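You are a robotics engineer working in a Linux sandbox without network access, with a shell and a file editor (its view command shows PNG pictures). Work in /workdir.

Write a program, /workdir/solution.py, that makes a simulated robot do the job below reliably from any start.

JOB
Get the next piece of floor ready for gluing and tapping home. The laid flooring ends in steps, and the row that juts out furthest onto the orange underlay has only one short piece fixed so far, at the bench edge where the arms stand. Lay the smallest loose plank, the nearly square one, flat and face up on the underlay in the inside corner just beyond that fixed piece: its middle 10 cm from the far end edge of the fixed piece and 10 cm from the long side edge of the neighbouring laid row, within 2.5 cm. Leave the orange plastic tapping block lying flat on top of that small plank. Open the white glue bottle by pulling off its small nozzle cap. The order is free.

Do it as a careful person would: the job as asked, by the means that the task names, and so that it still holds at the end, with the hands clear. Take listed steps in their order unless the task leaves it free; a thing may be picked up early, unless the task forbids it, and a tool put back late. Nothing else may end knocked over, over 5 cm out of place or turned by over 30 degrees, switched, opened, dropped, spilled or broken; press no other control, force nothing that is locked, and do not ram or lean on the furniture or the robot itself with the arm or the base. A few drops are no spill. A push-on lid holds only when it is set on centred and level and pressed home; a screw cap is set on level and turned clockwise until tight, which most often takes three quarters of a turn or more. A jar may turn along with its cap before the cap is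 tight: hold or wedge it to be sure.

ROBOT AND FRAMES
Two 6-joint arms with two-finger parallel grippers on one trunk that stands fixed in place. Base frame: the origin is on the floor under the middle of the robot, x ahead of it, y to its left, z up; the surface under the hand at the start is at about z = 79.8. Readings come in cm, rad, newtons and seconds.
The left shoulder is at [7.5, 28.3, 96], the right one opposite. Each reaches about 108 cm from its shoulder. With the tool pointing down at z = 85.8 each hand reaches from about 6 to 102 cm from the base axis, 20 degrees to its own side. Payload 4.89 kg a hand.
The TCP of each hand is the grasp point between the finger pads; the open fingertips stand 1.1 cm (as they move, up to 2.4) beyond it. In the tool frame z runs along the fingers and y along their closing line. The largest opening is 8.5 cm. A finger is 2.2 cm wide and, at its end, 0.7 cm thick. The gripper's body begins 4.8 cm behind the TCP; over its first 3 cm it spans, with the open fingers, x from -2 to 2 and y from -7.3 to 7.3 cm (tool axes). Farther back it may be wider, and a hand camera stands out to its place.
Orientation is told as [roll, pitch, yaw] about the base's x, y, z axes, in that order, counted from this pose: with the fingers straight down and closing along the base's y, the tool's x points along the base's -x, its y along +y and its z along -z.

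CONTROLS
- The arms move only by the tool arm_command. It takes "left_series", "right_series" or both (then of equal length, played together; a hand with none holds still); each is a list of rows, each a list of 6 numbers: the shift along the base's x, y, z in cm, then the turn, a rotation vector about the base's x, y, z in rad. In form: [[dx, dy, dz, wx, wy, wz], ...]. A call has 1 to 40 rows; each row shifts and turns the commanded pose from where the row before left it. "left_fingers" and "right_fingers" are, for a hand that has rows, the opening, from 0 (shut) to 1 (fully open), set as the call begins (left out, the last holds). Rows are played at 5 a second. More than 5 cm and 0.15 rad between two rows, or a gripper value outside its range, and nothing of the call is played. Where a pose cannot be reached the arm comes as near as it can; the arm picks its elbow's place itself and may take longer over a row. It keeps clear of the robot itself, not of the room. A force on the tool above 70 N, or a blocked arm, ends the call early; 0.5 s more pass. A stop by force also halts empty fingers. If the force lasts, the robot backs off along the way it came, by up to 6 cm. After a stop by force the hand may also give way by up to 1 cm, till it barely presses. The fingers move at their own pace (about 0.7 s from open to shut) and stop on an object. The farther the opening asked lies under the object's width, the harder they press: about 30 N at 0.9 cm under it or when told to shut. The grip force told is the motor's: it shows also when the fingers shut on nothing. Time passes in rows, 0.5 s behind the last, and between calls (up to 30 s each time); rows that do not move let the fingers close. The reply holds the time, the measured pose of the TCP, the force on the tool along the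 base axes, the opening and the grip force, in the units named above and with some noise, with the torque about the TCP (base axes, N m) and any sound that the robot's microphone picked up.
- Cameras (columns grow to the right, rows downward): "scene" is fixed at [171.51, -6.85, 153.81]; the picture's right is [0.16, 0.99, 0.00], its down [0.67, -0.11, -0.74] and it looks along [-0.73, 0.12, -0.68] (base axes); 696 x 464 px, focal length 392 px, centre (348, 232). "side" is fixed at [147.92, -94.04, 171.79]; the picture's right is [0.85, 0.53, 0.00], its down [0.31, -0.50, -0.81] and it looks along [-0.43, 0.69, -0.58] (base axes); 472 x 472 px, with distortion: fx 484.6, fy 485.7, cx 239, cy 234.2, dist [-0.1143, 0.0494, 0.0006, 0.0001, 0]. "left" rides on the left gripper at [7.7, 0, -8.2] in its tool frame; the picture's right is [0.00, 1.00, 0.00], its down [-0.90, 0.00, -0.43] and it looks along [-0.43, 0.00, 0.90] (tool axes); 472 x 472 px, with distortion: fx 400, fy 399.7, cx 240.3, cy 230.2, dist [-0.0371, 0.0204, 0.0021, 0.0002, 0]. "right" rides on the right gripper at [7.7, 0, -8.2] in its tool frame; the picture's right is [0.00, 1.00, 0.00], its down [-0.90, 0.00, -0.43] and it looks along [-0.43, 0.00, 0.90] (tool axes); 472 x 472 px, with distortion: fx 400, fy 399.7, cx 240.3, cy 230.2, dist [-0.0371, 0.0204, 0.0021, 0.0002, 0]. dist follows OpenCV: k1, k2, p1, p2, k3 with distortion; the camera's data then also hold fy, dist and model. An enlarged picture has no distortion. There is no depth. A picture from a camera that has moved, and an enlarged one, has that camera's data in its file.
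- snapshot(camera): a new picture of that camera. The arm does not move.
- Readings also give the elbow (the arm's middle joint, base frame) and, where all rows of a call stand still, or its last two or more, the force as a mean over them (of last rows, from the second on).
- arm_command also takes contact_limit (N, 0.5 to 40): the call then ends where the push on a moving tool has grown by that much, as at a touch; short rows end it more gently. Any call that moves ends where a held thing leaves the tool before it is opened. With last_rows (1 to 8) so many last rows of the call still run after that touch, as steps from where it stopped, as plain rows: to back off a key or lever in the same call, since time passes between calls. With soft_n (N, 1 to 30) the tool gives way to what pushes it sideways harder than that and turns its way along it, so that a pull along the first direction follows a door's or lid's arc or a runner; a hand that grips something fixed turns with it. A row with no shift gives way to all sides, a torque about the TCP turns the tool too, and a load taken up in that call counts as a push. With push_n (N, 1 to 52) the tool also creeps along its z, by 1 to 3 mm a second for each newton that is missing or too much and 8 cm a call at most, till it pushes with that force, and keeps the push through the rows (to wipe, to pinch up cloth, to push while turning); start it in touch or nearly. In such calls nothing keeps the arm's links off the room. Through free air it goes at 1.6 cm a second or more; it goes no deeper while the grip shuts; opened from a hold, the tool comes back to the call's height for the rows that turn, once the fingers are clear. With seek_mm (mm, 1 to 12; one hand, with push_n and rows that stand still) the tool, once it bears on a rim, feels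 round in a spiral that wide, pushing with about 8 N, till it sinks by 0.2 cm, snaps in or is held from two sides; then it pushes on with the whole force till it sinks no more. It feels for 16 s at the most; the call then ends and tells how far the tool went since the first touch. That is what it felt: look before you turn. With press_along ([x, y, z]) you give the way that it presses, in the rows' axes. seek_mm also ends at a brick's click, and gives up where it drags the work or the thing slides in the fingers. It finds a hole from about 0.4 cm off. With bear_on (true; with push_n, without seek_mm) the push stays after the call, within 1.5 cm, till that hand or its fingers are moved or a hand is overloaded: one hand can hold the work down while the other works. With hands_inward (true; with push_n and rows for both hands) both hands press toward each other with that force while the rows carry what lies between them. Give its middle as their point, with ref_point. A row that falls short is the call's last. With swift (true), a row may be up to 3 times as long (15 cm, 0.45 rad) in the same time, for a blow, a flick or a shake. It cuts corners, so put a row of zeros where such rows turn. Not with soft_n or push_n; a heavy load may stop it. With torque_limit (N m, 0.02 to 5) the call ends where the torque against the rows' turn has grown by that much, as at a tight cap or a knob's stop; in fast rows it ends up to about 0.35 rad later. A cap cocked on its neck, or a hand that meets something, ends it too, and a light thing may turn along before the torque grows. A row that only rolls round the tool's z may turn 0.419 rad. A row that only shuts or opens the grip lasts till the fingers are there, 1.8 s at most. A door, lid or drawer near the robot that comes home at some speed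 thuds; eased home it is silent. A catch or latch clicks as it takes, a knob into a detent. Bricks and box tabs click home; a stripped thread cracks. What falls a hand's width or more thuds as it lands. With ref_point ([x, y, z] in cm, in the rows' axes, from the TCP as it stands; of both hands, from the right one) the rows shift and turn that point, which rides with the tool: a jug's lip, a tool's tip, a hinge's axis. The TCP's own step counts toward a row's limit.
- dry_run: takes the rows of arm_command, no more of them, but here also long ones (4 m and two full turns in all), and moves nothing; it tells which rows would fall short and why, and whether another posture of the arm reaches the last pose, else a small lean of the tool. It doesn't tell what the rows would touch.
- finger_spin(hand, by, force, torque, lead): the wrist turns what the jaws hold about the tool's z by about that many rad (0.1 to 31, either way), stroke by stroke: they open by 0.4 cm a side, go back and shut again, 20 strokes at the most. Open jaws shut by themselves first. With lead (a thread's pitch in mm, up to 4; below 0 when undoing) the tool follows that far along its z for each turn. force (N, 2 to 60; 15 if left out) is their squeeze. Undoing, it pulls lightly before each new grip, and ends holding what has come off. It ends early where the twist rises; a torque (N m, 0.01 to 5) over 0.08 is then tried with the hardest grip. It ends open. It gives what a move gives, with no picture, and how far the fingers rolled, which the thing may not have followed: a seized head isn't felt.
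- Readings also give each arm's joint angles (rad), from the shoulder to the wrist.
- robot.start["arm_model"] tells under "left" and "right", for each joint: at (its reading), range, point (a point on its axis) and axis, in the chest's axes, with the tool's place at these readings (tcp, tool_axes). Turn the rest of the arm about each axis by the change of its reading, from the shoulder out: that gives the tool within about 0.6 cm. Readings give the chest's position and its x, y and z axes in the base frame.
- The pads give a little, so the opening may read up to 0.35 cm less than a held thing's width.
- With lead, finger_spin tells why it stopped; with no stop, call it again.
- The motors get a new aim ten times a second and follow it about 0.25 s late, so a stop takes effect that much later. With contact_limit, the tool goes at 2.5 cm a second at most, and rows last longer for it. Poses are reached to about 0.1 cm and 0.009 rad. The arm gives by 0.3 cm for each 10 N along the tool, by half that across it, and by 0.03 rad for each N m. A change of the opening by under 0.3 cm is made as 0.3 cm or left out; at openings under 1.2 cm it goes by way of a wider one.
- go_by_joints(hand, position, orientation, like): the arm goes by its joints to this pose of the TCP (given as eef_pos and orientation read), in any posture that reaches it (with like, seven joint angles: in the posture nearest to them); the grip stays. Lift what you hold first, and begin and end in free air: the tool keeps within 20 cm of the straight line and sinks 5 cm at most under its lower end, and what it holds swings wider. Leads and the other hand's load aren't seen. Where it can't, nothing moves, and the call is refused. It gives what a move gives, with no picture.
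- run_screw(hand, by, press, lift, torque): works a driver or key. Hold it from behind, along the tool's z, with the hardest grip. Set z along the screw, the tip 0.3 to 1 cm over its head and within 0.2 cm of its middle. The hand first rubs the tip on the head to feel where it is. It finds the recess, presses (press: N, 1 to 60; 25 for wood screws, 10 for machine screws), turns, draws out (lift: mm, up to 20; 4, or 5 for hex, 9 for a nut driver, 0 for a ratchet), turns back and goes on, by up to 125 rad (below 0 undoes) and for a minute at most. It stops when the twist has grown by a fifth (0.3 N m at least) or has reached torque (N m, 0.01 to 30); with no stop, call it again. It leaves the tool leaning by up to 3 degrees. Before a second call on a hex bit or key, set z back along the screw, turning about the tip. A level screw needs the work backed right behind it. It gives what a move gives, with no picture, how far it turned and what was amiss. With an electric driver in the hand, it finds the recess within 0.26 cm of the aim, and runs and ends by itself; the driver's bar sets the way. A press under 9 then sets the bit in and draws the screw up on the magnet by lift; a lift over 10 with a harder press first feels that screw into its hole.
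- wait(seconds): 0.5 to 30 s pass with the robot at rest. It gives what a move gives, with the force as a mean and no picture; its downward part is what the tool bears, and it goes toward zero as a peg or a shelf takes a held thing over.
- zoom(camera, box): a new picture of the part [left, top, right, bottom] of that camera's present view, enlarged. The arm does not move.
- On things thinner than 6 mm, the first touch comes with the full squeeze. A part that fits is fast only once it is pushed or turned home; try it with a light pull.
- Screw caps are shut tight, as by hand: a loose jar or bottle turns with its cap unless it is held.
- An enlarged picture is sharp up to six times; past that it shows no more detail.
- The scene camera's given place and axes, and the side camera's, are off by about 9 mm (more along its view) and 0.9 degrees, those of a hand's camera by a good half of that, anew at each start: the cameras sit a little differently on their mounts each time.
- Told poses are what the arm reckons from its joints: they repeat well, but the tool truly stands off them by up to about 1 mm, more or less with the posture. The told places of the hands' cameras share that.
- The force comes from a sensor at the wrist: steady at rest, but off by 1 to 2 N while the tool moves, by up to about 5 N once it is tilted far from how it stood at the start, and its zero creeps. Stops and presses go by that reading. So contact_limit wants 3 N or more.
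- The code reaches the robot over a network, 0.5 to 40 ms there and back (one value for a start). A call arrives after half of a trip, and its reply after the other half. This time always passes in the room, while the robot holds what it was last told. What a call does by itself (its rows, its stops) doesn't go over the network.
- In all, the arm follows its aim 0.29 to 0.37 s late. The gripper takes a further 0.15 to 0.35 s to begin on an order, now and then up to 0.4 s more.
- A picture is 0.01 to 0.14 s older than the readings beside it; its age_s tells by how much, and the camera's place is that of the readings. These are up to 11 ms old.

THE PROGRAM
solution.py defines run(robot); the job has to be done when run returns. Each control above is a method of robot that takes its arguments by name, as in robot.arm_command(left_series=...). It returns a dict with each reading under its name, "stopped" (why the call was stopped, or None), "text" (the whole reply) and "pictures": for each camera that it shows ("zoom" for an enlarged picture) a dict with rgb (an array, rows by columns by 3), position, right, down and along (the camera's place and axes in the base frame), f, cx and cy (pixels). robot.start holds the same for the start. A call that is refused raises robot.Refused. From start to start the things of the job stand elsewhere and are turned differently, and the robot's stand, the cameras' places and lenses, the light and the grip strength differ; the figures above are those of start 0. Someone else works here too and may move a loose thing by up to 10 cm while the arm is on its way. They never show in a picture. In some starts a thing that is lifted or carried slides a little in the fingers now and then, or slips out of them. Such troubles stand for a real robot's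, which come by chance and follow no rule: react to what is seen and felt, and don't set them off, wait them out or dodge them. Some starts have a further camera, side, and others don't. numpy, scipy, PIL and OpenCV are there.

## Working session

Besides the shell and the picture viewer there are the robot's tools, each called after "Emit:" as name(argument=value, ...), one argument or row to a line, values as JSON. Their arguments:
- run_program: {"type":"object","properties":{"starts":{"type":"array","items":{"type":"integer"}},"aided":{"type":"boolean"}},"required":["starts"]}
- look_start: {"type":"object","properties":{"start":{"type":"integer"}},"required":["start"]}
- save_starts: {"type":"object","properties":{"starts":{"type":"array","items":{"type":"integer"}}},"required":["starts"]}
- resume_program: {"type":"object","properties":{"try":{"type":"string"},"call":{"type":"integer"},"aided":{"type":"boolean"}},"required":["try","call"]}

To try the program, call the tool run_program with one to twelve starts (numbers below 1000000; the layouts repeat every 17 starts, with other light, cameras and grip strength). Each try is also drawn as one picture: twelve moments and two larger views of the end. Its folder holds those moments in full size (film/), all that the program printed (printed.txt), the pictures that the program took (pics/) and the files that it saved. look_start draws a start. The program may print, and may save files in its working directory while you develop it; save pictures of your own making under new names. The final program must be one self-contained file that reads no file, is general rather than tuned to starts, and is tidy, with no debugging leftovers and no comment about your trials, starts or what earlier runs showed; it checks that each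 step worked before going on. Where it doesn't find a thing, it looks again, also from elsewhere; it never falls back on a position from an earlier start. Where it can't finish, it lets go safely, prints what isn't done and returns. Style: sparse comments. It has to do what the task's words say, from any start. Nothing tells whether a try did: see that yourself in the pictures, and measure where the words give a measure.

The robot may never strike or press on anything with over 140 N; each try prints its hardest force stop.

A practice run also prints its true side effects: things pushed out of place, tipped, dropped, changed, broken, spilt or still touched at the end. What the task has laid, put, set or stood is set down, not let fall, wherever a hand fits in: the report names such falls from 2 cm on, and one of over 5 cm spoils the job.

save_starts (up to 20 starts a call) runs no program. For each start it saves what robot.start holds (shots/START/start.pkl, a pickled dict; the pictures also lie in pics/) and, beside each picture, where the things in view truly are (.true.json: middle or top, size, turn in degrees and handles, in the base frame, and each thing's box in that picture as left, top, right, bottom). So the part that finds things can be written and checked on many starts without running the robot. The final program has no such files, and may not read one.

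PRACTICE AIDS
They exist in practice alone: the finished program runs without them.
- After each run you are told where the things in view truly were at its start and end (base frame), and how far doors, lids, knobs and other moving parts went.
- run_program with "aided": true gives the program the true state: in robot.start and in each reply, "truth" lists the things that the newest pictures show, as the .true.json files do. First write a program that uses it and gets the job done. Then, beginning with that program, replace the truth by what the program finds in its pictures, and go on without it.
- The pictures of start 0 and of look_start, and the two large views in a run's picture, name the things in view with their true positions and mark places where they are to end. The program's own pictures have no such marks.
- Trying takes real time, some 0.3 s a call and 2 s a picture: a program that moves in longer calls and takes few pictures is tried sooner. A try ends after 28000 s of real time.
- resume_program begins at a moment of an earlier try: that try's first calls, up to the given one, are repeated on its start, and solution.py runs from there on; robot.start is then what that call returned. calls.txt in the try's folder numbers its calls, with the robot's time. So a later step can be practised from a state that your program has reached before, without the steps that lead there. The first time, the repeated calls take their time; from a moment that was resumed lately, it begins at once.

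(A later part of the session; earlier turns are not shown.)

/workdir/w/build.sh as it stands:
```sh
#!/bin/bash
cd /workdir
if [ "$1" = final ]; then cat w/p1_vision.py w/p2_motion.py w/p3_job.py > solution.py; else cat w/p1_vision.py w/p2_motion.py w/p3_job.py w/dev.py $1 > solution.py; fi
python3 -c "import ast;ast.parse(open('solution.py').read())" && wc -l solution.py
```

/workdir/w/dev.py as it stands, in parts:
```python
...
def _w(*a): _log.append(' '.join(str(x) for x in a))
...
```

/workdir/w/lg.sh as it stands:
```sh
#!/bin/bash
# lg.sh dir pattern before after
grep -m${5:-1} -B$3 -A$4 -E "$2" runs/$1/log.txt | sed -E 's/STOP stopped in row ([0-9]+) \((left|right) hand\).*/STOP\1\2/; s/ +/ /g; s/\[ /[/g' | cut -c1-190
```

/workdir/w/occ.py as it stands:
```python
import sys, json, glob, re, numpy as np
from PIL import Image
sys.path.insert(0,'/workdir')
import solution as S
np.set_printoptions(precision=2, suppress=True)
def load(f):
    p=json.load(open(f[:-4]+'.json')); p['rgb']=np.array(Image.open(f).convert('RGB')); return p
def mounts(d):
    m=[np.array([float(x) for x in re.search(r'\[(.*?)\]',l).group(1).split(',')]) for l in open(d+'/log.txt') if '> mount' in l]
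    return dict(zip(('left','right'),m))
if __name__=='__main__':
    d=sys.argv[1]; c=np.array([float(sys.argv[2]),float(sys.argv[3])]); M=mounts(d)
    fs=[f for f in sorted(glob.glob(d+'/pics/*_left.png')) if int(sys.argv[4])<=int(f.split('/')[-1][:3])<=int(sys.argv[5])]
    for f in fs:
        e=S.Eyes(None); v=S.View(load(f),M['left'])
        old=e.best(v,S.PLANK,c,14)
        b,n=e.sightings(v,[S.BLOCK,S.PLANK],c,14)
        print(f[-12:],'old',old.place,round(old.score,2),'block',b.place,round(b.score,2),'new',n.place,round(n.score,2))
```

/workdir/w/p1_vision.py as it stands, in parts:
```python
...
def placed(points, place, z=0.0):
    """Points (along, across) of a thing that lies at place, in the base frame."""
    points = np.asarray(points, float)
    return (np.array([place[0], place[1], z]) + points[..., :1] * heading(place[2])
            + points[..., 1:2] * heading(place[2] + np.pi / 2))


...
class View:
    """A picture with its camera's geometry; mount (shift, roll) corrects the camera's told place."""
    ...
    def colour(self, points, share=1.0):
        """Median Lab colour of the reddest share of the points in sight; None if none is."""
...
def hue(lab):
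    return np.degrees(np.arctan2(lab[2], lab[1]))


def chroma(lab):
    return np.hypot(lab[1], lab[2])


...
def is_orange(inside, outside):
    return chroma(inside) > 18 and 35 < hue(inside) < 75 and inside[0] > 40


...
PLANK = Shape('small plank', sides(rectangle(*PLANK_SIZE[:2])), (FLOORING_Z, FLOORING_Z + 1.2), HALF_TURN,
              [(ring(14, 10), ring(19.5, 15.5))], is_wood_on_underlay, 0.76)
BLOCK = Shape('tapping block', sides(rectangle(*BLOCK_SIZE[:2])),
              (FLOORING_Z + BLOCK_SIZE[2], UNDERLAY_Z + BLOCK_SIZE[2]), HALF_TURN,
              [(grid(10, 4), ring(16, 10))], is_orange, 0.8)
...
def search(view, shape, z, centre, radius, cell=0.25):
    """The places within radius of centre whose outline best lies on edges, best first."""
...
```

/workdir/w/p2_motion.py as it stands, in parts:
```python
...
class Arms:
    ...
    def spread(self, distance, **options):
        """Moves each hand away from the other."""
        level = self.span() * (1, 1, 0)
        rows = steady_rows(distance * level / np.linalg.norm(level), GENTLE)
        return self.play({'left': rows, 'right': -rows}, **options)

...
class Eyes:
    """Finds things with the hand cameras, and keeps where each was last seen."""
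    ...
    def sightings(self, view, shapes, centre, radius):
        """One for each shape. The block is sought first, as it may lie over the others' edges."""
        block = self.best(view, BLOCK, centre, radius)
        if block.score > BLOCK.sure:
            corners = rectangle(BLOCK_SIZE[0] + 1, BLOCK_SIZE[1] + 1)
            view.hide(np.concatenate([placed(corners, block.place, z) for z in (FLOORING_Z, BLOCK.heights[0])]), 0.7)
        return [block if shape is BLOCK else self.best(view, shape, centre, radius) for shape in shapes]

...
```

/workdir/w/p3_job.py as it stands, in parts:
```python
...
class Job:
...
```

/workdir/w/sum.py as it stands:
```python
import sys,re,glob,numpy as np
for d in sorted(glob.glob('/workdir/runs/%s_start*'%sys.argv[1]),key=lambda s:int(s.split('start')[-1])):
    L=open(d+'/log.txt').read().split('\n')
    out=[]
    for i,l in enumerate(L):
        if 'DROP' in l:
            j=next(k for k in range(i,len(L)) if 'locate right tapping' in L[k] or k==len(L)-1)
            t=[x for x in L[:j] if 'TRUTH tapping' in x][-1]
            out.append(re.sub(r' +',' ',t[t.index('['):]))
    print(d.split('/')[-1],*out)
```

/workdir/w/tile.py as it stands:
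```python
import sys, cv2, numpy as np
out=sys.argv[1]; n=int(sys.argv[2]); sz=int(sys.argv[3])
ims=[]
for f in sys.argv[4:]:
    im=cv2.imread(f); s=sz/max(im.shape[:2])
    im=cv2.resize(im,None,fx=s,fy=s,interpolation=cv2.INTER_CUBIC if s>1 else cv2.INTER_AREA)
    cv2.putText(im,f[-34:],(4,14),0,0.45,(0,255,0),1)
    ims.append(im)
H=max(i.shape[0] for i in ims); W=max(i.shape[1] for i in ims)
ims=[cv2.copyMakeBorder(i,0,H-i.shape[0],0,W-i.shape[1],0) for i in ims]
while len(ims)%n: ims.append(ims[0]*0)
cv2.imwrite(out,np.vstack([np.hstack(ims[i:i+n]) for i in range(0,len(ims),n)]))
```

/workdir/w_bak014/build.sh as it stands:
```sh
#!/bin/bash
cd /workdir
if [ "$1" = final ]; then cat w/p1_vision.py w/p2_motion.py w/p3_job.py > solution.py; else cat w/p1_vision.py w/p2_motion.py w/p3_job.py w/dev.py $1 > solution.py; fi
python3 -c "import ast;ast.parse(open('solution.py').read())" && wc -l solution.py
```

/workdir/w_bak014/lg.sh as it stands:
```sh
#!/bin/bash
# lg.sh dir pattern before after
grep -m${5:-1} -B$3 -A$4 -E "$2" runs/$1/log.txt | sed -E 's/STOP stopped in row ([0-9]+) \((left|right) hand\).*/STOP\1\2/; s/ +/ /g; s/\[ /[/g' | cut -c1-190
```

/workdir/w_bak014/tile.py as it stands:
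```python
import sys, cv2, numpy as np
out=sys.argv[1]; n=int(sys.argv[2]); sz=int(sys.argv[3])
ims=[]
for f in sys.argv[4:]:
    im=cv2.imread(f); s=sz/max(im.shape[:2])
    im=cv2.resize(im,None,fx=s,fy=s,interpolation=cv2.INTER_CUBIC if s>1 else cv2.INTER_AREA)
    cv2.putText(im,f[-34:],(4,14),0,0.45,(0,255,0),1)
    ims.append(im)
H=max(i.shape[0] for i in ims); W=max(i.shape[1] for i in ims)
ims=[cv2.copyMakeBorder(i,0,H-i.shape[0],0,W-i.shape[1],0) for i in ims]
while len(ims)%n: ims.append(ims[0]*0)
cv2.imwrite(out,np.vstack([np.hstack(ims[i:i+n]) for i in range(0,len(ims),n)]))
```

Emit:
run_program(
  starts=[46,47,48,49,52,53,54,55],
  aided=true,
)

```text
start 46: the program ran to its end; ended at 326 s after 166 calls; force stops 0; side effects: none; picture: runs/016_start46/film.png
truly, at the start (base frame, cm): short plank middle [30.3, 11.2, 79.0], turned 180.0 degrees; next row top [89.8, -6.0, 78.3], turned -90.0 degrees; tapping block middle [52.7, -45.7, 81.3], turned -151.0 degrees; floor glue bottle middle [70.0, 12.8, 81.3], turned -73.0 degrees; full plank middle [65.5, 34.2, 82.0], turned -82.0 degrees; full plank middle [65.1, 33.3, 80.5], turned -83.0 degrees; full plank middle [64.7, 32.4, 79.0], turned -84.0 degrees; nozzle cap middle [80.7, 16.1, 81.3], turned -73.0 degrees
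truly, at the end (base frame, cm): short plank middle [54.2, -5.5, 79.0], turned 179.0 degrees; next row top [89.8, -6.0, 78.3], turned -90.0 degrees; tapping block middle [54.0, -5.6, 81.3], turned -91.0 degrees; floor glue bottle middle [70.1, 12.7, 81.3], turned -73.0 degrees; full plank middle [65.5, 34.2, 82.0], turned -82.0 degrees; full plank middle [65.1, 33.3, 80.5], turned -83.0 degrees; full plank middle [64.7, 32.4, 79.0], turned -84.0 degrees
Trying to leave the block on the plank: test drop.
Trying to leave the block on the plank: test drop.
Trying to leave the block on the plank: test drop.
Done.

start 47: the program ran to its end; ended at 356 s after 183 calls; force stops 0; side effects: none; picture: runs/016_start47/film.png
truly, at the start (base frame, cm): short plank middle [30.3, 16.2, 79.0], turned 180.0 degrees; next row top [89.8, -1.0, 78.3], turned -90.0 degrees; tapping block middle [31.2, -15.3, 81.3], turned 35.0 degrees; floor glue bottle middle [70.0, 17.8, 81.3], turned -73.0 degrees; full plank middle [65.5, 39.2, 82.0], turned -82.0 degrees; full plank middle [65.1, 38.3, 80.5], turned -83.0 degrees; full plank middle [64.7, 37.4, 79.0], turned -84.0 degrees; cut plank middle [96.0, -7.2, 80.0], turned -102.0 degrees; nozzle cap middle [80.7, 21.1, 81.3], turned -73.0 degrees; claw hammer middle [100.9, 6.2, 79.7], turned 155.0 degrees
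truly, at the end (base frame, cm): short plank middle [53.7, 0.4, 79.0], turned -180.0 degrees; next row top [89.8, -1.0, 78.3], turned -90.0 degrees; tapping block middle [53.6, 0.3, 81.3], turned 90.0 degrees; floor glue bottle middle [70.1, 17.7, 81.3], turned -73.0 degrees; full plank middle [65.5, 39.2, 82.0], turned -82.0 degrees; full plank middle [65.1, 38.3, 80.5], turned -83.0 degrees; full plank middle [64.7, 37.4, 79.0], turned -84.0 degrees
Trying to leave the block on the plank: test drop.
Trying to leave the block on the plank: test drop.
Trying to leave the block on the plank: test drop.
Trying to leave the block on the plank: the tapping block is not held.
Done.

start 48: the program ran to its end; ended at 312 s after 164 calls; force stops 0; side effects: none; picture: runs/016_start48/film.png
truly, at the start (base frame, cm): short plank middle [30.3, 11.2, 79.0], turned 180.0 degrees; next row top [89.8, -6.0, 78.3], turned -90.0 degrees; tapping block middle [27.5, -21.0, 81.3], turned 134.0 degrees; floor glue bottle middle [70.0, 12.8, 81.3], turned -73.0 degrees; full plank middle [65.5, 34.2, 82.0], turned -82.0 degrees; full plank middle [65.1, 33.3, 80.5], turned -83.0 degrees; full plank middle [64.7, 32.4, 79.0], turned -84.0 degrees; nozzle cap middle [80.7, 16.1, 81.3], turned -73.0 degrees
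truly, at the end (base frame, cm): short plank middle [53.9, -5.0, 79.0], turned 179.0 degrees; next row top [89.8, -6.0, 78.3], turned -90.0 degrees; tapping block middle [53.6, -5.1, 81.3], turned 89.0 degrees; floor glue bottle middle [70.0, 12.8, 81.3], turned -73.0 degrees; full plank middle [65.5, 34.2, 82.0], turned -82.0 degrees; full plank middle [65.1, 33.3, 80.5], turned -83.0 degrees; full plank middle [64.7, 32.4, 79.0], turned -84.0 degrees
Trying to leave the block on the plank: the fingers did not get down beside the block.
Trying to leave the block on the plank: test drop.
Trying to leave the block on the plank: test drop.
Done.

start 49: the program ran to its end; ended at 319 s after 164 calls; force stops 0; side effects: none; picture: runs/016_start49/film.png
truly, at the start (base frame, cm): short plank middle [30.3, 11.2, 79.0], turned 180.0 degrees; next row top [89.8, -6.0, 78.3], turned -90.0 degrees; tapping block middle [28.3, -10.7, 81.3], turned 125.0 degrees; floor glue bottle middle [70.0, 12.8, 81.3], turned -73.0 degrees; full plank middle [65.5, 34.2, 82.0], turned -82.0 degrees; full plank middle [65.1, 33.3, 80.5], turned -83.0 degrees; full plank middle [64.7, 32.4, 79.0], turned -84.0 degrees; nozzle cap middle [80.7, 16.1, 81.3], turned -73.0 degrees
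truly, at the end (base frame, cm): short plank middle [54.1, -5.4, 79.0], turned 179.0 degrees; next row top [89.8, -6.0, 78.3], turned -90.0 degrees; tapping block middle [53.7, -5.4, 81.3], turned 89.0 degrees; floor glue bottle middle [70.1, 12.8, 81.3], turned -73.0 degrees; full plank middle [65.5, 34.2, 82.0], turned -82.0 degrees; full plank middle [65.1, 33.3, 80.5], turned -83.0 degrees; full plank middle [64.7, 32.4, 79.0], turned -84.0 degrees
Trying to leave the block on the plank: test drop.
Trying to leave the block on the plank: the fingers did not get down beside the block.
Trying to leave the block on the plank: test drop.
Done.

start 52: the program ran to its end; ended at 325 s after 168 calls; force stops 0; side effects: none; picture: runs/016_start52/film.png
truly, at the start (base frame, cm): short plank middle [35.3, 16.2, 79.0], turned 180.0 degrees; next row top [94.8, -1.0, 78.3], turned -90.0 degrees; tapping block middle [45.6, -15.6, 81.3], turned -119.0 degrees; floor glue bottle middle [75.0, 17.8, 81.3], turned -73.0 degrees; full plank middle [70.5, 39.2, 82.0], turned -82.0 degrees; full plank middle [70.1, 38.3, 80.5], turned -83.0 degrees; full plank middle [69.7, 37.4, 79.0], turned -84.0 degrees; nozzle cap middle [85.7, 21.1, 81.3], turned -73.0 degrees
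truly, at the end (base frame, cm): short plank middle [59.0, 0.1, 79.0], turned 179.0 degrees; next row top [94.8, -1.0, 78.3], turned -90.0 degrees; tapping block middle [58.7, 0.2, 81.3], turned -91.0 degrees; floor glue bottle middle [75.0, 17.9, 81.3], turned -73.0 degrees; full plank middle [70.5, 39.2, 82.0], turned -82.0 degrees; full plank middle [70.1, 38.3, 80.5], turned -83.0 degrees; full plank middle [69.7, 37.4, 79.0], turned -84.0 degrees
Trying to leave the block on the plank: test drop.
Trying to leave the block on the plank: test drop.
Trying to leave the block on the plank: test drop.
Done.

start 53: the program ran to its end; ended at 356 s after 182 calls; force stops 0; side effects: none; picture: runs/016_start53/film.png
truly, at the start (base frame, cm): short plank middle [30.3, 21.2, 79.0], turned 180.0 degrees; next row top [89.8, 4.0, 78.3], turned -90.0 degrees; tapping block middle [35.1, -0.1, 81.3], turned -178.0 degrees; floor glue bottle middle [70.0, 22.8, 81.3], turned -73.0 degrees; full plank middle [65.5, 44.2, 82.0], turned -82.0 degrees; full plank middle [65.1, 43.3, 80.5], turned -83.0 degrees; full plank middle [64.7, 42.4, 79.0], turned -84.0 degrees; nozzle cap middle [80.7, 26.1, 81.3], turned -73.0 degrees
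truly, at the end (base frame, cm): short plank middle [54.0, 4.7, 79.0], turned 179.0 degrees; next row top [89.8, 4.0, 78.3], turned -90.0 degrees; tapping block middle [53.8, 4.7, 81.3], turned -91.0 degrees; floor glue bottle middle [70.1, 22.7, 81.3], turned -73.0 degrees; full plank middle [65.5, 44.2, 82.0], turned -82.0 degrees; full plank middle [65.1, 43.3, 80.5], turned -83.0 degrees; full plank middle [64.7, 42.4, 79.0], turned -84.0 degrees
Trying to leave the block on the plank: the fingers did not get down beside the block.
Trying to leave the block on the plank: test drop.
Trying to leave the block on the plank: test drop.
Done.

start 54: the program ran to its end; ended at 420 s after 212 calls; force stops 0; side effects: none; picture: runs/016_start54/film.png
truly, at the start (base frame, cm): short plank middle [30.3, 21.2, 79.0], turned 180.0 degrees; next row top [89.8, 4.0, 78.3], turned -90.0 degrees; tapping block middle [33.3, 3.1, 81.3], turned 172.0 degrees; floor glue bottle middle [70.0, 22.8, 81.3], turned -73.0 degrees; full plank middle [65.5, 44.2, 82.0], turned -82.0 degrees; full plank middle [65.1, 43.3, 80.5], turned -83.0 degrees; full plank middle [64.7, 42.4, 79.0], turned -84.0 degrees
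truly, at the end (base frame, cm): short plank middle [54.1, 4.8, 79.0], turned 180.0 degrees; next row top [89.8, 4.0, 78.3], turned -90.0 degrees; tapping block middle [53.6, 5.0, 81.3], turned 89.0 degrees; floor glue bottle middle [70.0, 22.8, 81.3], turned -73.0 degrees; full plank middle [65.5, 44.2, 82.0], turned -82.0 degrees; full plank middle [65.1, 43.3, 80.5], turned -83.0 degrees; full plank middle [64.7, 42.4, 79.0], turned -84.0 degrees
Trying to leave the block on the plank: test drop.
Trying to leave the block on the plank: test drop.
Trying to leave the block on the plank: test drop.
Done.

start 55: the program ran to its end; ended at 320 s after 166 calls; force stops 0; side effects: none; picture: runs/016_start55/film.png
truly, at the start (base frame, cm): short plank middle [30.3, 16.2, 79.0], turned 180.0 degrees; next row top [89.8, -1.0, 78.3], turned -90.0 degrees; tapping block middle [31.0, -14.3, 81.3], turned -135.0 degrees; floor glue bottle middle [70.0, 17.8, 81.3], turned -73.0 degrees; full plank middle [65.5, 39.2, 82.0], turned -82.0 degrees; full plank middle [65.1, 38.3, 80.5], turned -83.0 degrees; full plank middle [64.7, 37.4, 79.0], turned -84.0 degrees; nozzle cap middle [80.7, 21.1, 81.3], turned -73.0 degrees
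truly, at the end (base frame, cm): short plank middle [53.8, 0.1, 79.0], turned -180.0 degrees; next row top [89.8, -1.0, 78.3], turned -90.0 degrees; tapping block middle [53.4, 0.1, 81.3], turned -90.0 degrees; floor glue bottle middle [70.1, 17.7, 81.3], turned -73.0 degrees; full plank middle [65.5, 39.2, 82.0], turned -82.0 degrees; full plank middle [65.1, 38.3, 80.5], turned -83.0 degrees; full plank middle [64.7, 37.4, 79.0], turned -84.0 degrees
Trying to leave the block on the plank: test drop.
Trying to leave the block on the plank: test drop.
Trying to leave the block on the plank: test drop.
Done.
```

```bash
cd /workdir; python3 w/sum.py 016
```

```text
016_start46 [ 53.6 -14.5 81.3 -116. 0. ] [ 55.5 -11.7 81.3 -73. 0. ] [ 49.5 -7.5 81.3 -90. 0. ]
016_start47 [ 49.3 -4.9 81.3 102. 0. ] [54.6 -6.6 81.2 93. 11. ] [54.1 -8.5 81.3 72. 0. ]
016_start48 [ 52.7 -12.1 81. 90. 25. ] [ 49.7 -11.7 81.2 87. 8. ]
016_start49 [ 48.4 -15.7 81.3 93. 0. ] [ 43.6 -10.7 81.3 81. 0. ]
016_start52 [ 54. -3.9 81.3 -102. 0. ] [ 55.3 -6.2 81.3 -111. 0. ] [ 53. -4.6 81.3 -76. 0. ]
016_start53 [ 52.8 -1.4 81.3 -74. 0. ] [ 48.7 -3.8 81.3 -107. 0. ]
016_start54 [51.2 -1.1 81.3 78. 0. ] [46.4 -2.6 81.3 88. 0. ] [ 52.3 -0.8 81.3 112. 0. ]
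016_start55 [ 52.5 -4.9 81.3 -82. 0. ] [ 48. -7.1 81.3 -105. 0. ] [ 45.5 -3.9 81.3 -103. 0. ]
```

```bash
cd /workdir; cat > w/t_pdrop.py <<'E'

_st = {'n': 0, 'at': None}
_cp = Job.check_pinch
def _check(self):
    if _st['at'] is None:
        _st['at'] = 2 + int(abs(self.corner[0] * 99971 + self.corner[1] * 7919)) % 6
    _st['n'] += 1
    if _st['n'] == _st['at']:
        self.arms.spread(0.9)
        _w('   DROP leg', _st['at'])
    _cp(self)
Job.check_pinch = _check
E
w/build.sh w/t_pdrop.py
```

```text
955 solution.py
```

Emit:
run_program(
  starts=[56,57,58,59,60,61,62,63],
  aided=true,
)

```text
start 56: the program ran to its end; ended at 267 s after 136 calls; force stops 0; side effects: none; picture: runs/017_start56/film.png
truly, at the start (base frame, cm): short plank middle [30.3, 16.3, 79.0], turned 180.0 degrees; next row top [89.8, -1.0, 78.3], turned -90.0 degrees; tapping block middle [44.3, -40.9, 81.3], turned 3.0 degrees; floor glue bottle middle [70.0, 17.8, 81.3], turned -73.0 degrees; full plank middle [65.5, 39.2, 82.0], turned -82.0 degrees; full plank middle [65.1, 38.3, 80.5], turned -83.0 degrees; full plank middle [64.7, 37.4, 79.0], turned -83.0 degrees; nozzle cap middle [80.7, 21.1, 81.3], turned -73.0 degrees
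truly, at the end (base frame, cm): short plank middle [54.0, -0.4, 79.0], turned 179.0 degrees; next row top [89.8, -1.0, 78.3], turned -90.0 degrees; tapping block middle [53.5, -0.1, 81.3], turned 89.0 degrees; floor glue bottle middle [70.0, 17.8, 81.3], turned -73.0 degrees; full plank middle [65.5, 39.2, 82.0], turned -82.0 degrees; full plank middle [65.1, 38.3, 80.5], turned -83.0 degrees; full plank middle [64.7, 37.4, 79.0], turned -83.0 degrees
Trying to lay the small plank in the corner: the plank is not held.
Done.

start 57: the program ran to its end; ended at 261 s after 135 calls; force stops 0; side effects: none; picture: runs/017_start57/film.png
truly, at the start (base frame, cm): short plank middle [30.3, 21.3, 79.0], turned 180.0 degrees; next row top [89.8, 4.0, 78.3], turned -90.0 degrees; tapping block middle [35.9, -27.3, 81.3], turned -38.0 degrees; floor glue bottle middle [70.0, 22.8, 81.3], turned -73.0 degrees; full plank middle [65.5, 44.2, 82.0], turned -82.0 degrees; full plank middle [65.1, 43.3, 80.5], turned -83.0 degrees; full plank middle [64.7, 42.4, 79.0], turned -83.0 degrees; nozzle cap middle [80.7, 26.1, 81.3], turned -73.0 degrees
truly, at the end (base frame, cm): short plank middle [54.2, 4.6, 79.0], turned 179.0 degrees; next row top [89.8, 4.0, 78.3], turned -90.0 degrees; tapping block middle [53.7, 4.6, 81.3], turned -90.0 degrees; floor glue bottle middle [70.0, 22.8, 81.3], turned -73.0 degrees; full plank middle [65.5, 44.2, 82.0], turned -82.0 degrees; full plank middle [65.1, 43.3, 80.5], turned -83.0 degrees; full plank middle [64.7, 42.4, 79.0], turned -83.0 degrees
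Trying to lay the small plank in the corner: the plank is not held.
Done.

start 58: the program ran to its end; ended at 253 s after 130 calls; force stops 0; side effects: none; picture: runs/017_start58/film.png
truly, at the start (base frame, cm): short plank middle [30.3, 21.2, 79.0], turned 180.0 degrees; next row top [89.8, 4.0, 78.3], turned -90.0 degrees; tapping block middle [27.6, -16.8, 81.3], turned -148.0 degrees; floor glue bottle middle [70.0, 22.8, 81.3], turned -73.0 degrees; full plank middle [65.5, 44.2, 82.0], turned -82.0 degrees; full plank middle [65.1, 43.3, 80.5], turned -83.0 degrees; full plank middle [64.7, 42.4, 79.0], turned -84.0 degrees; nozzle cap middle [80.7, 26.1, 81.3], turned -73.0 degrees
truly, at the end (base frame, cm): short plank middle [53.5, 4.7, 79.0], turned 179.0 degrees; next row top [89.8, 4.0, 78.3], turned -90.0 degrees; tapping block middle [53.5, 4.7, 81.3], turned -91.0 degrees; floor glue bottle middle [70.1, 22.8, 81.3], turned -73.0 degrees; full plank middle [65.5, 44.2, 82.0], turned -82.0 degrees; full plank middle [65.1, 43.3, 80.5], turned -83.0 degrees; full plank middle [64.7, 42.4, 79.0], turned -84.0 degrees
Trying to lay the small plank in the corner: the plank is not held.
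Trying to leave the block on the plank: the tapping block is not held.
Done.

start 59: the program ran to its end; ended at 416 s after 238 calls; force stops 0; side effects: none; picture: runs/017_start59/film.png
truly, at the start (base frame, cm): short plank middle [30.3, 11.2, 79.0], turned 180.0 degrees; next row top [89.8, -6.0, 78.3], turned -90.0 degrees; tapping block middle [46.1, -50.3, 81.3], turned 157.0 degrees; floor glue bottle middle [70.0, 12.8, 81.3], turned -73.0 degrees; full plank middle [65.5, 34.2, 82.0], turned -82.0 degrees; full plank middle [65.1, 33.3, 80.5], turned -83.0 degrees; full plank middle [64.7, 32.4, 79.0], turned -84.0 degrees; nozzle cap middle [80.7, 16.1, 81.3], turned -73.0 degrees
truly, at the end (base frame, cm): short plank middle [51.6, -3.2, 79.0], turned 180.0 degrees; next row top [89.8, -6.0, 78.3], turned -90.0 degrees; tapping block middle [51.7, -3.3, 81.3], turned 90.0 degrees; floor glue bottle middle [70.1, 12.7, 81.3], turned -73.0 degrees; full plank middle [65.5, 34.2, 82.0], turned -82.0 degrees; full plank middle [65.1, 33.3, 80.5], turned -83.0 degrees; full plank middle [64.7, 32.4, 79.0], turned -84.0 degrees
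Trying to lay the small plank in the corner: the plank is not held.
Trying to leave the block on the plank: the tapping block is not held.
Trying to leave the block on the plank: a move was cut short: stopped in row 32 (right hand): the held thing left the tool; the commanded pose is now the measured one.
Not done: lay the small plank in the corner.

start 60: the program ran to its end; ended at 359 s after 186 calls; force stops 0; side effects: none; picture: runs/017_start60/film.png
truly, at the start (base frame, cm): short plank middle [35.3, 21.2, 79.0], turned 180.0 degrees; next row top [94.8, 4.0, 78.3], turned -90.0 degrees; tapping block middle [34.5, -38.3, 81.3], turned 166.0 degrees; floor glue bottle middle [75.0, 22.8, 81.3], turned -73.0 degrees; full plank middle [70.5, 44.2, 82.0], turned -82.0 degrees; full plank middle [70.1, 43.3, 80.5], turned -83.0 degrees; full plank middle [69.7, 42.4, 79.0], turned -84.0 degrees
truly, at the end (base frame, cm): short plank middle [56.6, 6.2, 79.0], turned 180.0 degrees; next row top [94.8, 4.0, 78.3], turned -90.0 degrees; tapping block middle [56.4, 6.2, 81.3], turned 90.0 degrees; floor glue bottle middle [75.1, 22.6, 81.3], turned -73.0 degrees; full plank middle [70.5, 44.2, 82.0], turned -82.0 degrees; full plank middle [70.1, 43.3, 80.5], turned -83.0 degrees; full plank middle [69.7, 42.4, 79.0], turned -84.0 degrees
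Trying to lay the small plank in the corner: the plank is not held.
Not done: lay the small plank in the corner.

start 61: the program ran to its end; ended at 222 s after 116 calls; force stops 0; side effects: none; picture: runs/017_start61/film.png
truly, at the start (base frame, cm): short plank middle [35.3, 16.3, 79.0], turned 180.0 degrees; next row top [94.8, -1.0, 78.3], turned -90.0 degrees; tapping block middle [49.6, -21.5, 81.3], turned 111.0 degrees; floor glue bottle middle [75.0, 17.8, 81.3], turned -73.0 degrees; full plank middle [70.5, 39.2, 82.0], turned -82.0 degrees; full plank middle [70.1, 38.3, 80.5], turned -83.0 degrees; full plank middle [69.7, 37.4, 79.0], turned -83.0 degrees
truly, at the end (base frame, cm): short plank middle [59.4, -0.1, 79.0], turned 179.0 degrees; next row top [94.8, -1.0, 78.3], turned -90.0 degrees; tapping block middle [59.5, -0.5, 81.3], turned 90.0 degrees; floor glue bottle middle [75.1, 17.6, 81.3], turned -73.0 degrees; full plank middle [70.5, 39.2, 82.0], turned -82.0 degrees; full plank middle [70.1, 38.3, 80.5], turned -83.0 degrees; full plank middle [69.7, 37.4, 79.0], turned -83.0 degrees
Trying to lay the small plank in the corner: the plank is not held.
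Done.

start 62: the program ran to its end; ended at 462 s after 262 calls; force stops 0; side effects: none; picture: runs/017_start62/film.png
truly, at the start (base frame, cm): short plank middle [30.3, 21.2, 79.0], turned 180.0 degrees; next row top [89.8, 4.0, 78.3], turned -90.0 degrees; tapping block middle [33.6, -6.5, 81.3], turned 150.0 degrees; floor glue bottle middle [70.0, 22.8, 81.3], turned -73.0 degrees; full plank middle [65.5, 44.2, 82.0], turned -82.0 degrees; full plank middle [65.1, 43.3, 80.5], turned -83.0 degrees; full plank middle [64.7, 42.4, 79.0], turned -84.0 degrees; nozzle cap middle [80.7, 26.1, 81.3], turned -73.0 degrees
truly, at the end (base frame, cm): short plank middle [53.5, 5.5, 79.0], turned -179.0 degrees; next row top [89.8, 4.0, 78.3], turned -90.0 degrees; tapping block middle [53.7, 5.4, 81.3], turned 91.0 degrees; floor glue bottle middle [70.1, 22.7, 81.3], turned -73.0 degrees; full plank middle [65.5, 44.2, 82.0], turned -82.0 degrees; full plank middle [65.1, 43.3, 80.5], turned -83.0 degrees; full plank middle [64.7, 42.4, 79.0], turned -84.0 degrees
Trying to lay the small plank in the corner: the plank is not held.
Trying to leave the block on the plank: the fingers did not get down beside the block.
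Trying to leave the block on the plank: the fingers did not get down beside the block.
Trying to leave the block on the plank: the fingers did not get down beside the block.
Trying to leave the block on the plank: the fingers did not get down beside the block.
Trying to leave the block on the plank: the fingers did not get down beside the block.
Trying to leave the block on the plank: the fingers did not get down beside the block.
Trying to leave the block on the plank: the fingers did not get down beside the block.
Trying to leave the block on the plank: the fingers did not get down beside the block.
Trying to leave the block on the plank: the fingers did not get down beside the block.
Not done: lay the small plank in the corner; leave the block on the plank.

start 63: the program ran to its end; ended at 223 s after 114 calls; force stops 0; side effects: none; picture: runs/017_start63/film.png
truly, at the start (base frame, cm): short plank middle [30.3, 11.2, 79.0], turned 180.0 degrees; next row top [89.8, -6.0, 78.3], turned -90.0 degrees; tapping block middle [52.7, -45.7, 81.3], turned -151.0 degrees; floor glue bottle middle [70.0, 12.8, 81.3], turned -73.0 degrees; full plank middle [65.5, 34.2, 82.0], turned -82.0 degrees; full plank middle [65.1, 33.3, 80.5], turned -83.0 degrees; full plank middle [64.7, 32.4, 79.0], turned -84.0 degrees; nozzle cap middle [80.7, 16.1, 81.3], turned -73.0 degrees; cut plank middle [96.0, -12.2, 80.0], turned -102.0 degrees
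truly, at the end (base frame, cm): short plank middle [54.2, -5.1, 79.0], turned 179.0 degrees; next row top [89.8, -6.0, 78.3], turned -90.0 degrees; tapping block middle [54.0, -5.0, 81.3], turned -91.0 degrees; floor glue bottle middle [70.0, 12.8, 81.3], turned -73.0 degrees; full plank middle [65.5, 34.2, 82.0], turned -82.0 degrees; full plank middle [65.1, 33.3, 80.5], turned -83.0 degrees; full plank middle [64.7, 32.4, 79.0], turned -84.0 degrees
Trying to lay the small plank in the corner: the plank is not held.
Done.
```

```bash
cd /workdir; for k in 56 57 58 59 60 61 62 63; do echo "$k $(grep -E 'DROP|TRUTH short|best small' runs/017_start$k/log.txt | grep -B1 -A7 DROP | sed -E 's/ +/ /g; s/TRUTH short plank/T/; s/> best small plank/see/' | tr '\n' ';')"; done
```

```text
56  T [ 34.9 12.4 79. 179. 0. ]; DROP leg 3; see [34.87 12.4 -0.01] 0.88; T [ 35.2 12.4 79. 180. 0. ]; T [ 35.2 12.4 81.3 180. 1. ]; T [ 38.5 9.8 81.3 180. 1. ]; T [ 41.8 7.1 81.2 180. 1. ]; T [ 45.2 4.5 81.3 180. 1. ]; T [ 50.2 2.1 81.3 179. 1. ];
57  T [ 35.1 17.5 79. 178. 0. ]; DROP leg 3; see [35.04 17.55 -0.04] 0.87; T [ 35.4 17.5 79. 178. 0. ]; T [ 35.4 17.5 81.3 178. 1. ]; T [ 39.1 14.7 81.2 178. 1. ]; T [ 42.9 11.8 81.3 178. 1. ]; T [ 46.6 9.1 81.3 179. 1. ]; T [ 50.3 6.3 81.3 179. 1. ];
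58  T [ 52. 5.7 79. 177. 0. ]; DROP leg 7; see [51.86 5.59 -0.05] 0.85; T [ 53.5 4.7 79. 179. 0. ]; see [53.31 4.53 -0.02] 0.86; see [53.3 4.58 -0.02] 0.87; see [53.35 4.55 -0.02] 0.86; see [53.28 4.13 -0.03] 0.8;
59  T [ 42.7 2.1 80.1 179. 12. ]; DROP leg 5; see [42.81 1.86 -0.02] 0.89; T [ 42.7 2.2 80.5 179. 1. ]; T [ 49.2 -1.7 79.9 -179. 7. ]; T [ 50.9 -2.7 79.8 179. 6. ]; see [50.87 -3.01 -0.03] 0.93; see [50.91 -2.67 -0.04] 0.87; T [ 51.6 -3. 79. 180. 0. ];
60  T [ 54.2 7.1 79.9 179. 7. ]; DROP leg 6; see [54.29 6.77 -0. ] 0.93; T [ 55.9 6.3 79.8 179. 6. ]; see [55.83 6.09 -0.01] 0.94; T [ 56.6 6.2 79. 180. 0. ]; see [56.39 6.03 -0.01] 0.93; see [56.37 6.01 -0.01] 0.93; see [56.37 6.04 -0. ] 0.93;
61  T [ 57.3 0.7 79. 179. 0. ]; DROP leg 7; see [56.52 0.27 -0.01] 0.87; T [ 59.4 -0.1 79. 179. 0. ]; see [59.14 -0.3 -0.01] 0.93; see [59.16 -0.31 -0.01] 0.88; see [59.15 -0.28 -0.01] 0.89;
62  T [ 43. 12.7 80. 178. 11. ]; DROP leg 5; see [50.15 12.25 -0.03] 0.51; see [43.25 12.61 -0.03] 0.91; T [ 48.3 10.3 80. 152. 7. ]; T [ 49.9 9.2 79.9 148. 6. ]; see [49.76 9.28 -0.56] 0.86; see [49.92 9.12 -0.55] 0.9; T [ 50.8 5.6 79.8 170. 6. ];
63  T [ 52.2 -4.5 79. 179. 0. ]; DROP leg 7; see [51.53 -4.72 -0.01] 0.87; T [ 54.2 -5.1 79. 179. 0. ]; see [53.88 -5.1 -0.02] 0.93; see [53.77 -5.16 -0.01] 0.89; see [53.9 -5.38 -0.02] 0.86;
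```

```bash
cd /workdir; w/lg.sh 017_start60 DROP 0 200 | grep -E "push_n|TRUTH|contact_limit" | head -24; echo; w/lg.sh 017_start62 DROP 0 400 | grep -E "push_n|TRUTH|best|TROUBLE" | head -60 | cut -c1-130
```

```text
44 t 81.1 {'contact_limit': 5.0} L [54.3 6.77 82.67] [0. -0. 0.] F[0.7 0.5 0.6] Tz0.01 o5.92/0.4 STOP17left
45 t 87.0 {'push_n': 8} L [58.65 5.19 82.26] [-0. 0. 0.01] F[-1.9 2.9 12.9] Tz0.03 o5.92/7.3 
 TRUTH short plank [55.9 6.3 79.8 179. 6. ]
55 t 102.5 {'contact_limit': 5.0} L [55.89 6.08 82.56] [-0. -0.01 -0.01] F[1. 1. 0.4] Tz0.01 o5.92/0.3 STOP17left
56 t 106.8 {'push_n': 8} L [58.5 5.06 81.71] [-0. 0. 0.01] F[-4.1 1.1 8.1] Tz0.09 o5.96/1.5 
 TRUTH short plank [56.6 6.2 79. 180. 0. ]
65 t 122.5 {'contact_limit': 5.0} L [56.43 6.02 81.73] [0. 0. -0.] F[1.1 1.4 1.1] Tz0.01 o5.88/0.0 STOP20left
66 t 125.8 {'push_n': 8} L [58.49 4.99 81.7 ] [0.01 0. 0.02] F[-4.9 2. 8.1] Tz0.04 o5.96/1.8 
75 t 141.5 {'contact_limit': 5.0} L [56.38 6.01 81.71] [0. 0.01 -0.01] F[0.6 1.4 1.4] Tz0.01 o5.88/0.1 STOP20left
76 t 144.8 {'push_n': 8} L [58.5 5.04 81.7 ] [0.01 0. 0.01] F[-3.5 1.4 6.4] Tz-0.01 o5.92/0.9 
85 t 160.4 {'contact_limit': 5.0} L [56.4 6.02 81.73] [-0. 0. -0.01] F[0.7 1.3 1. ] Tz0.0 o5.92/0.6 STOP21left
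86 t 163.7 {'push_n': 8} L [58.44 5.02 81.7 ] [0. 0. 0.01] F[-4.7 2.1 9.1] Tz0.04 o5.96/1.3 
95 t 179.4 {'contact_limit': 5.0} L [56.33 6.03 81.73] [0. 0. -0.01] F[1.1 0.7 1.7] Tz0.01 o5.88/0.0 STOP20left
96 t 182.7 {'push_n': 8} L [58.45 5.11 81.69] [0. 0. 0.01] F[-3.5 1.8 7. ] Tz0.0 o5.96/1.5 
105 t 198.5 {'contact_limit': 5.0} L [56.49 5.85 81.72] [0. -0. -0.04] F[1.4 1.2 1.1] Tz0.02 o5.92/0.3 STOP20left
106 t 202.4 {'push_n': 8} L [58.54 5.07 81.69] [0. 0. 0.01] F[-3.7 1.4 9. ] Tz0.03 o5.96/1.0 
115 t 218.1 {'contact_limit': 5.0} L [56.41 5.98 81.72] [0. 0. -0.01] F[1.2 2. 1.1] Tz0.02 o5.92/0.3 STOP20left
116 t 222.1 {'push_n': 8} L [58.52 4.98 81.69] [0. 0. 0.02] F[-2.9 1.6 8.7] Tz-0.01 o5.96/1.4 
125 t 237.9 {'contact_limit': 5.0} L [56.36 5.94 81.72] [-0. -0. -0.] F[1.1 0.9 1.7] Tz0.01 o5.88/0.2 STOP20left
126 t 241.2 {'push_n': 8} L [58.52 5.06 81.71] [0. 0. 0.01] F[-4.5 2.2 8.5] Tz0.03 o5.96/1.6 
138 t 263.1 {'contact_limit': 5.0} R [34.45 -38.32 80.88] [0. -0. 1.32] F[0. -0.3 2.3] Tz0.0 o8.53/0.9 STOP20right
 TRUTH tapping block [34.4 -38.2 84.6 166. 0. ]
 TRUTH tapping block [52.1 -2.7 84.6 105. 0. ]
 TRUTH tapping block [56.5 6.2 84.5 90. 0. ]

 > carry_plank TROUBLE the plank is not held
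 > lay_plank TROUBLE the plank is not held
 > best tapping block [38.46 11.88 1.51] 0.61
 > best small plank [50.15 12.25 -0.03] 0.51
 > best tapping block [41.48 23.73 -1.46] 0.66
 > best small plank [43.25 12.61 -0.03] 0.91
47 t 92.2 {'push_n': 8} L [51.25 6.38 82.45] [0.01 0. -0.03] F[-3.3 1.9 9.3] Tz0.04 o5.95/2.6 
 TRUTH short plank [48.3 10.3 80. 152. 7. ]
48 t 94.9 {'push_n': 8} L [53.5 4.58 82.23] [0.01 0. -0.02] F[-3. 2.3 6.9] Tz0.05 o5.95/2.3 
 TRUTH short plank [49.9 9.2 79.9 148. 6. ]
 > best tapping block [51.49 -0.27 -0. ] 0.73
 > best small plank [49.76 9.28 -0.56] 0.86
 > best tapping block [50.01 0.36 -0. ] 0.66
 > best small plank [49.92 9.12 -0.55] 0.9
61 t 119.5 {'push_n': 8} L [53.71 4.5 82.22] [0. -0. -0.01] F[-0.8 0.4 6.8] Tz0.01 o5.95/1.5 
 TRUTH short plank [50.8 5.6 79.8 170. 6. ]
 > best tapping block [50.59 -1.02 -0.01] 0.63
 > best small plank [50.77 5.51 -0.17] 0.93
 > best tapping block [50.64 -0.86 0.01] 0.53
 > best small plank [50.89 5.47 -0.16] 0.91
74 t 140.1 {'push_n': 8} L [53.68 4.49 82.27] [0. 0.01 -0.02] F[-3.2 1.1 6.7] Tz-0.02 o6.0/1.5 
 > best tapping block [50.35 -1. -0. ] 0.59
 > best small plank [50.83 5.44 -0.15] 0.93
 > best tapping block [46.62 5.53 1.41] 0.58
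 > best small plank [51. 5.41 -0.15] 0.86
87 t 160.6 {'push_n': 8} L [53.66 4.55 82.24] [0. 0. -0.02] F[-2.8 1.9 7.1] Tz-0.02 o5.95/1.4 
 > best tapping block [46.84 5.24 1.42] 0.56
 > best small plank [50.9 5.36 -0.14] 0.93
97 t 179.8 {'push_n': 8} L [53.68 4.54 82.24] [-0. 0.01 -0.02] F[-3.7 1.9 7.5] Tz-0.03 o6.05/2.2 
 TRUTH short plank [51. 5.4 79.8 172. 6. ]
 > best tapping block [46.92 5.16 1.44] 0.57
 > best small plank [50.95 5.28 -0.12] 0.92
107 t 199.2 {'push_n': 8} L [53.59 4.5 82.27] [-0. 0.01 -0.02] F[-4.7 1.3 8.6] Tz-0.02 o5.95/2.1 
 > best tapping block [55.25 4.14 1.5 ] 0.54
 > best small plank [51.05 5.19 -0.1 ] 0.94
117 t 218.6 {'push_n': 8} L [53.62 4.48 82.27] [-0. 0.01 -0.02] F[-2.9 0.5 7.4] Tz-0.04 o5.93/1.0 
 > best tapping block [50.33 -3.08 -0.09] 0.55
 > best small plank [51.11 5.12 -0.09] 0.94
127 t 237.8 {'push_n': 8} L [53.65 4.46 82.3 ] [-0. 0. -0.02] F[-4.2 0.3 7.2] Tz-0.01 o5.95/1.6 
 TRUTH short plank [51.2 5.2 79.8 175. 6. ]
 > best tapping block [47.12 4.8 1.48] 0.59
 > best small plank [51.18 5.03 -0.08] 0.93
137 t 256.5 {'push_n': 8} L [53.66 4.44 81.68] [0. 0. -0.02] F[-2.8 1.2 7.4] Tz0.0 o5.95/2.1 
 TRUTH short plank [53.5 5.5 79. -179. 0. ]
 > best tapping block [49.17 4.74 -1.55] 0.63
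 > best small plank [53.67 5.41 0.02] 0.86
 > best tapping block [33.55 -6.42 1.05] 0.99
 TRUTH tapping block [33.5 -6.5 84.5 150. 0. ]
 TRUTH tapping block [53.6 5.4 84.5 91. 0. ]
 TRUTH tapping block [53.7 5.4 81.3 91. 0. ]
 > best tapping block [53.83 5.37 0.02] 1.0
 > best small plank [51.72 3.48 -1.57] 0.85
 > best tapping block [50.36 -0.73 0.03] 0.83
 > best tapping block [49.72 -0.95 0.01] 0.83
 > move_block TROUBLE the fingers did not get down beside the block
 > put_block_on_plank TROUBLE the fingers did not get down beside the block
 > best tapping block [49.62 -0.95 0.01] 0.83
 > move_block TROUBLE the fingers did not get down beside the block
 > put_block_on_plank TROUBLE the fingers did not get down beside the block
 > best tapping block [49.66 -0.98 0.01] 0.83
```

```bash
cd /workdir; grep -B2 -A12 "51.72  3.48" runs/017_start62/log.txt | grep -vE "^[0-9]+ t" | cut -c1-120; ls runs/017_start62/pics | grep png | tail -22 | tr '\n' ' '
```

```text
160 snapshot {'camera': 'left'}
  > best tapping block [53.83  5.37  0.02] 1.0
  > best small plank [51.72  3.48 -1.57] 0.85
  > locate left small plank [51.72  3.48 -1.57]
  > plank_is_laid False
164 snapshot {'camera': 'right'}
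  > best tapping block [50.36 -0.73  0.03] 0.83
167 snapshot {'camera': 'right'}
  > best tapping block [49.72 -0.95  0.01] 0.83
  > locate right tapping block [49.72 -0.95  0.01]
  > block_is_on_plank False
126_left.png 138_left.png 149_left.png 161_left.png 172_left.png 177_right.png 193_left.png 197_right.png 200_right.png 208_right.png 215_right.png 223_right.png 230_right.png 238_right.png 245_right.png 253_right.png 260_right.png 268_right.png 272_left.png 281_left.png 297_left.png 300_left.png 
```

```bash
cd /workdir; python3 w/tile.py w/t.png 2 472 runs/017_start62/pics/193_left.png runs/017_start62/pics/197_right.png runs/017_start62/pics/200_right.png $(ls runs/017_start60/pics/*_left.png | sed -n 10p)
cat > w/dbg.py <<'E'
from occ import *
d='/workdir/runs/017_start62'; M=mounts(d)
for f,h in (('193_left','left'),('197_right','right'),('200_right','right')):
    v=S.View(load(f'{d}/pics/{f}.png'),M[h]); pl=np.array([53.7,5.4,0.02]); z=82.8
    i,o=S.BLOCK.patches[0]
    a,b=v.colour(S.placed(i,pl,z)),v.colour(S.placed(o,pl,z),.5)
    print(f,a,S.hue(a),S.chroma(a),b,S.is_orange(a,b))
    for z in S.BLOCK.heights: print(z,S.search(v,S.BLOCK,z,pl,14)[:3])
    e=S.Eyes(None); print(e.sightings(v,[S.PLANK],pl,14))
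    for z in S.PLANK.heights: print(z,S.search(v,S.PLANK,z,pl,14)[:3])
    pl=np.array([53.5,5.5,0.02]);i,o=S.PLANK.patches[0];z=79.8
    a,b=v.colour(S.placed(i,pl,z)),v.colour(S.placed(o,pl,z),.5); print(a,S.hue(a),b,S.hue(b))
E
cd w; python3 dbg.py
```

```text
193_left [78.83 21.11 41.02] 62.76307 46.134895 [74.15 30.66 40.92] True
82.8 [Sighting(place=array([53.95,  5.4 ,  0.03]), score=1.0), Sighting(place=array([53.95,  5.65,  0.03]), score=1.0), Sighting(place=array([50.45, -0.6 ,  0.03]), score=0.8668215274810791)]
81.3 [Sighting(place=array([54.2 ,  5.4 ,  0.03]), score=0.9863950610160828), Sighting(place=array([50.95, -0.85, -0.03]), score=0.8535672426223755), Sighting(place=array([62.2 , -0.1 ,  0.17]), score=0.5841951370239258)]
[Sighting(place=array([53.26,  5.44,  0.02]), score=np.float64(0.8631394479127058))]
79.8 [Sighting(place=array([53.2 ,  5.4 ,  0.03]), score=0.8566560745239258), Sighting(place=array([51.95,  2.9 , -1.57]), score=0.8555194735527039), Sighting(place=array([51.7 ,  5.15,  0.03]), score=0.7992448806762695)]
81.0 [Sighting(place=array([52.2 ,  3.15, -1.57]), score=0.8468173146247864), Sighting(place=array([58.2 ,  5.15, -0.03]), score=0.6519633531570435), Sighting(place=array([59.2 ,  7.4 ,  0.17]), score=0.5853962302207947)]
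[53.27 19.54 33.02] 59.378784 [71.77 34.94 44.22] 51.684452
197_right [89.96  4.63 27.71] 80.52226 28.093012 [60.74 24.63 37.04] False
82.8 [Sighting(place=array([50.7 , -0.35, -0.03]), score=0.8657481074333191), Sighting(place=array([53.7 , -0.1 , -0.03]), score=0.6743440628051758), Sighting(place=array([62.7,  2.9, -1.5]), score=0.5919495820999146)]
81.3 [Sighting(place=array([50.7 , -0.6 , -0.03]), score=0.8668215274810791), Sighting(place=array([52.2 , -0.35, -0.1 ]), score=0.8101829290390015), Sighting(place=array([58.95,  2.65, -1.36]), score=0.5955767631530762)]
[Sighting(place=array([53.22,  2.81,  0.02]), score=np.float64(0.7434377742536139))]
79.8 [Sighting(place=array([53.7 ,  3.15, -0.03]), score=0.805659294128418), Sighting(place=array([58.7 ,  2.9 , -0.03]), score=0.6599780321121216), Sighting(place=array([61.7 ,  7.9 ,  1.43]), score=0.4831901490688324)]
81.0 [Sighting(place=array([53.2 ,  3.15, -0.03]), score=0.7912930250167847), Sighting(place=array([58.45,  2.9 ,  0.03]), score=0.6890297532081604), Sighting(place=array([61.2 ,  7.65,  1.36]), score=0.5044676065444946)]
[71.41 21.02 38.67] 61.477654 [80.15 19.95 26.85] 53.385067
200_right [98.91 -5.76 18.81] 107.012726 19.672487 [50.03 20.59 30.94] False
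82.8 [Sighting(place=array([49.95, -1.1 , -0.03]), score=0.8477228283882141), Sighting(place=array([51.7 , -0.1 , -0.17]), score=0.751154363155365), Sighting(place=array([52.95, -0.35, -0.1 ]), score=0.694677472114563)]
81.3 [Sighting(place=array([51.7 , -1.35, -0.1 ]), score=0.7733150124549866), Sighting(place=array([45.7 ,  3.9 , -1.36]), score=0.5453230142593384), Sighting(place=array([49.2 ,  4.15, -1.57]), score=0.541907787322998)]
[Sighting(place=array([53.26,  4.72, -0.06]), score=np.float64(0.7644086084912756))]
79.8 [Sighting(place=array([53.7 ,  4.4 , -0.03]), score=0.8025268912315369), Sighting(place=array([62.2,  2.9, -1.5]), score=0.7285819053649902), Sighting(place=array([55.45,  2.65, -1.57]), score=0.6595575213432312)]
81.0 [Sighting(place=array([58.45,  4.15,  0.1 ]), score=0.629708468914032), Sighting(place=array([57.7,  2.4, -0.1]), score=0.6294598579406738), Sighting(place=array([57.45, -2.85, -0.03]), score=0.5402727723121643)]
[78.84 17.89 32.8 ] 61.394928 [78.51 14.37 29.07] 63.69192
```

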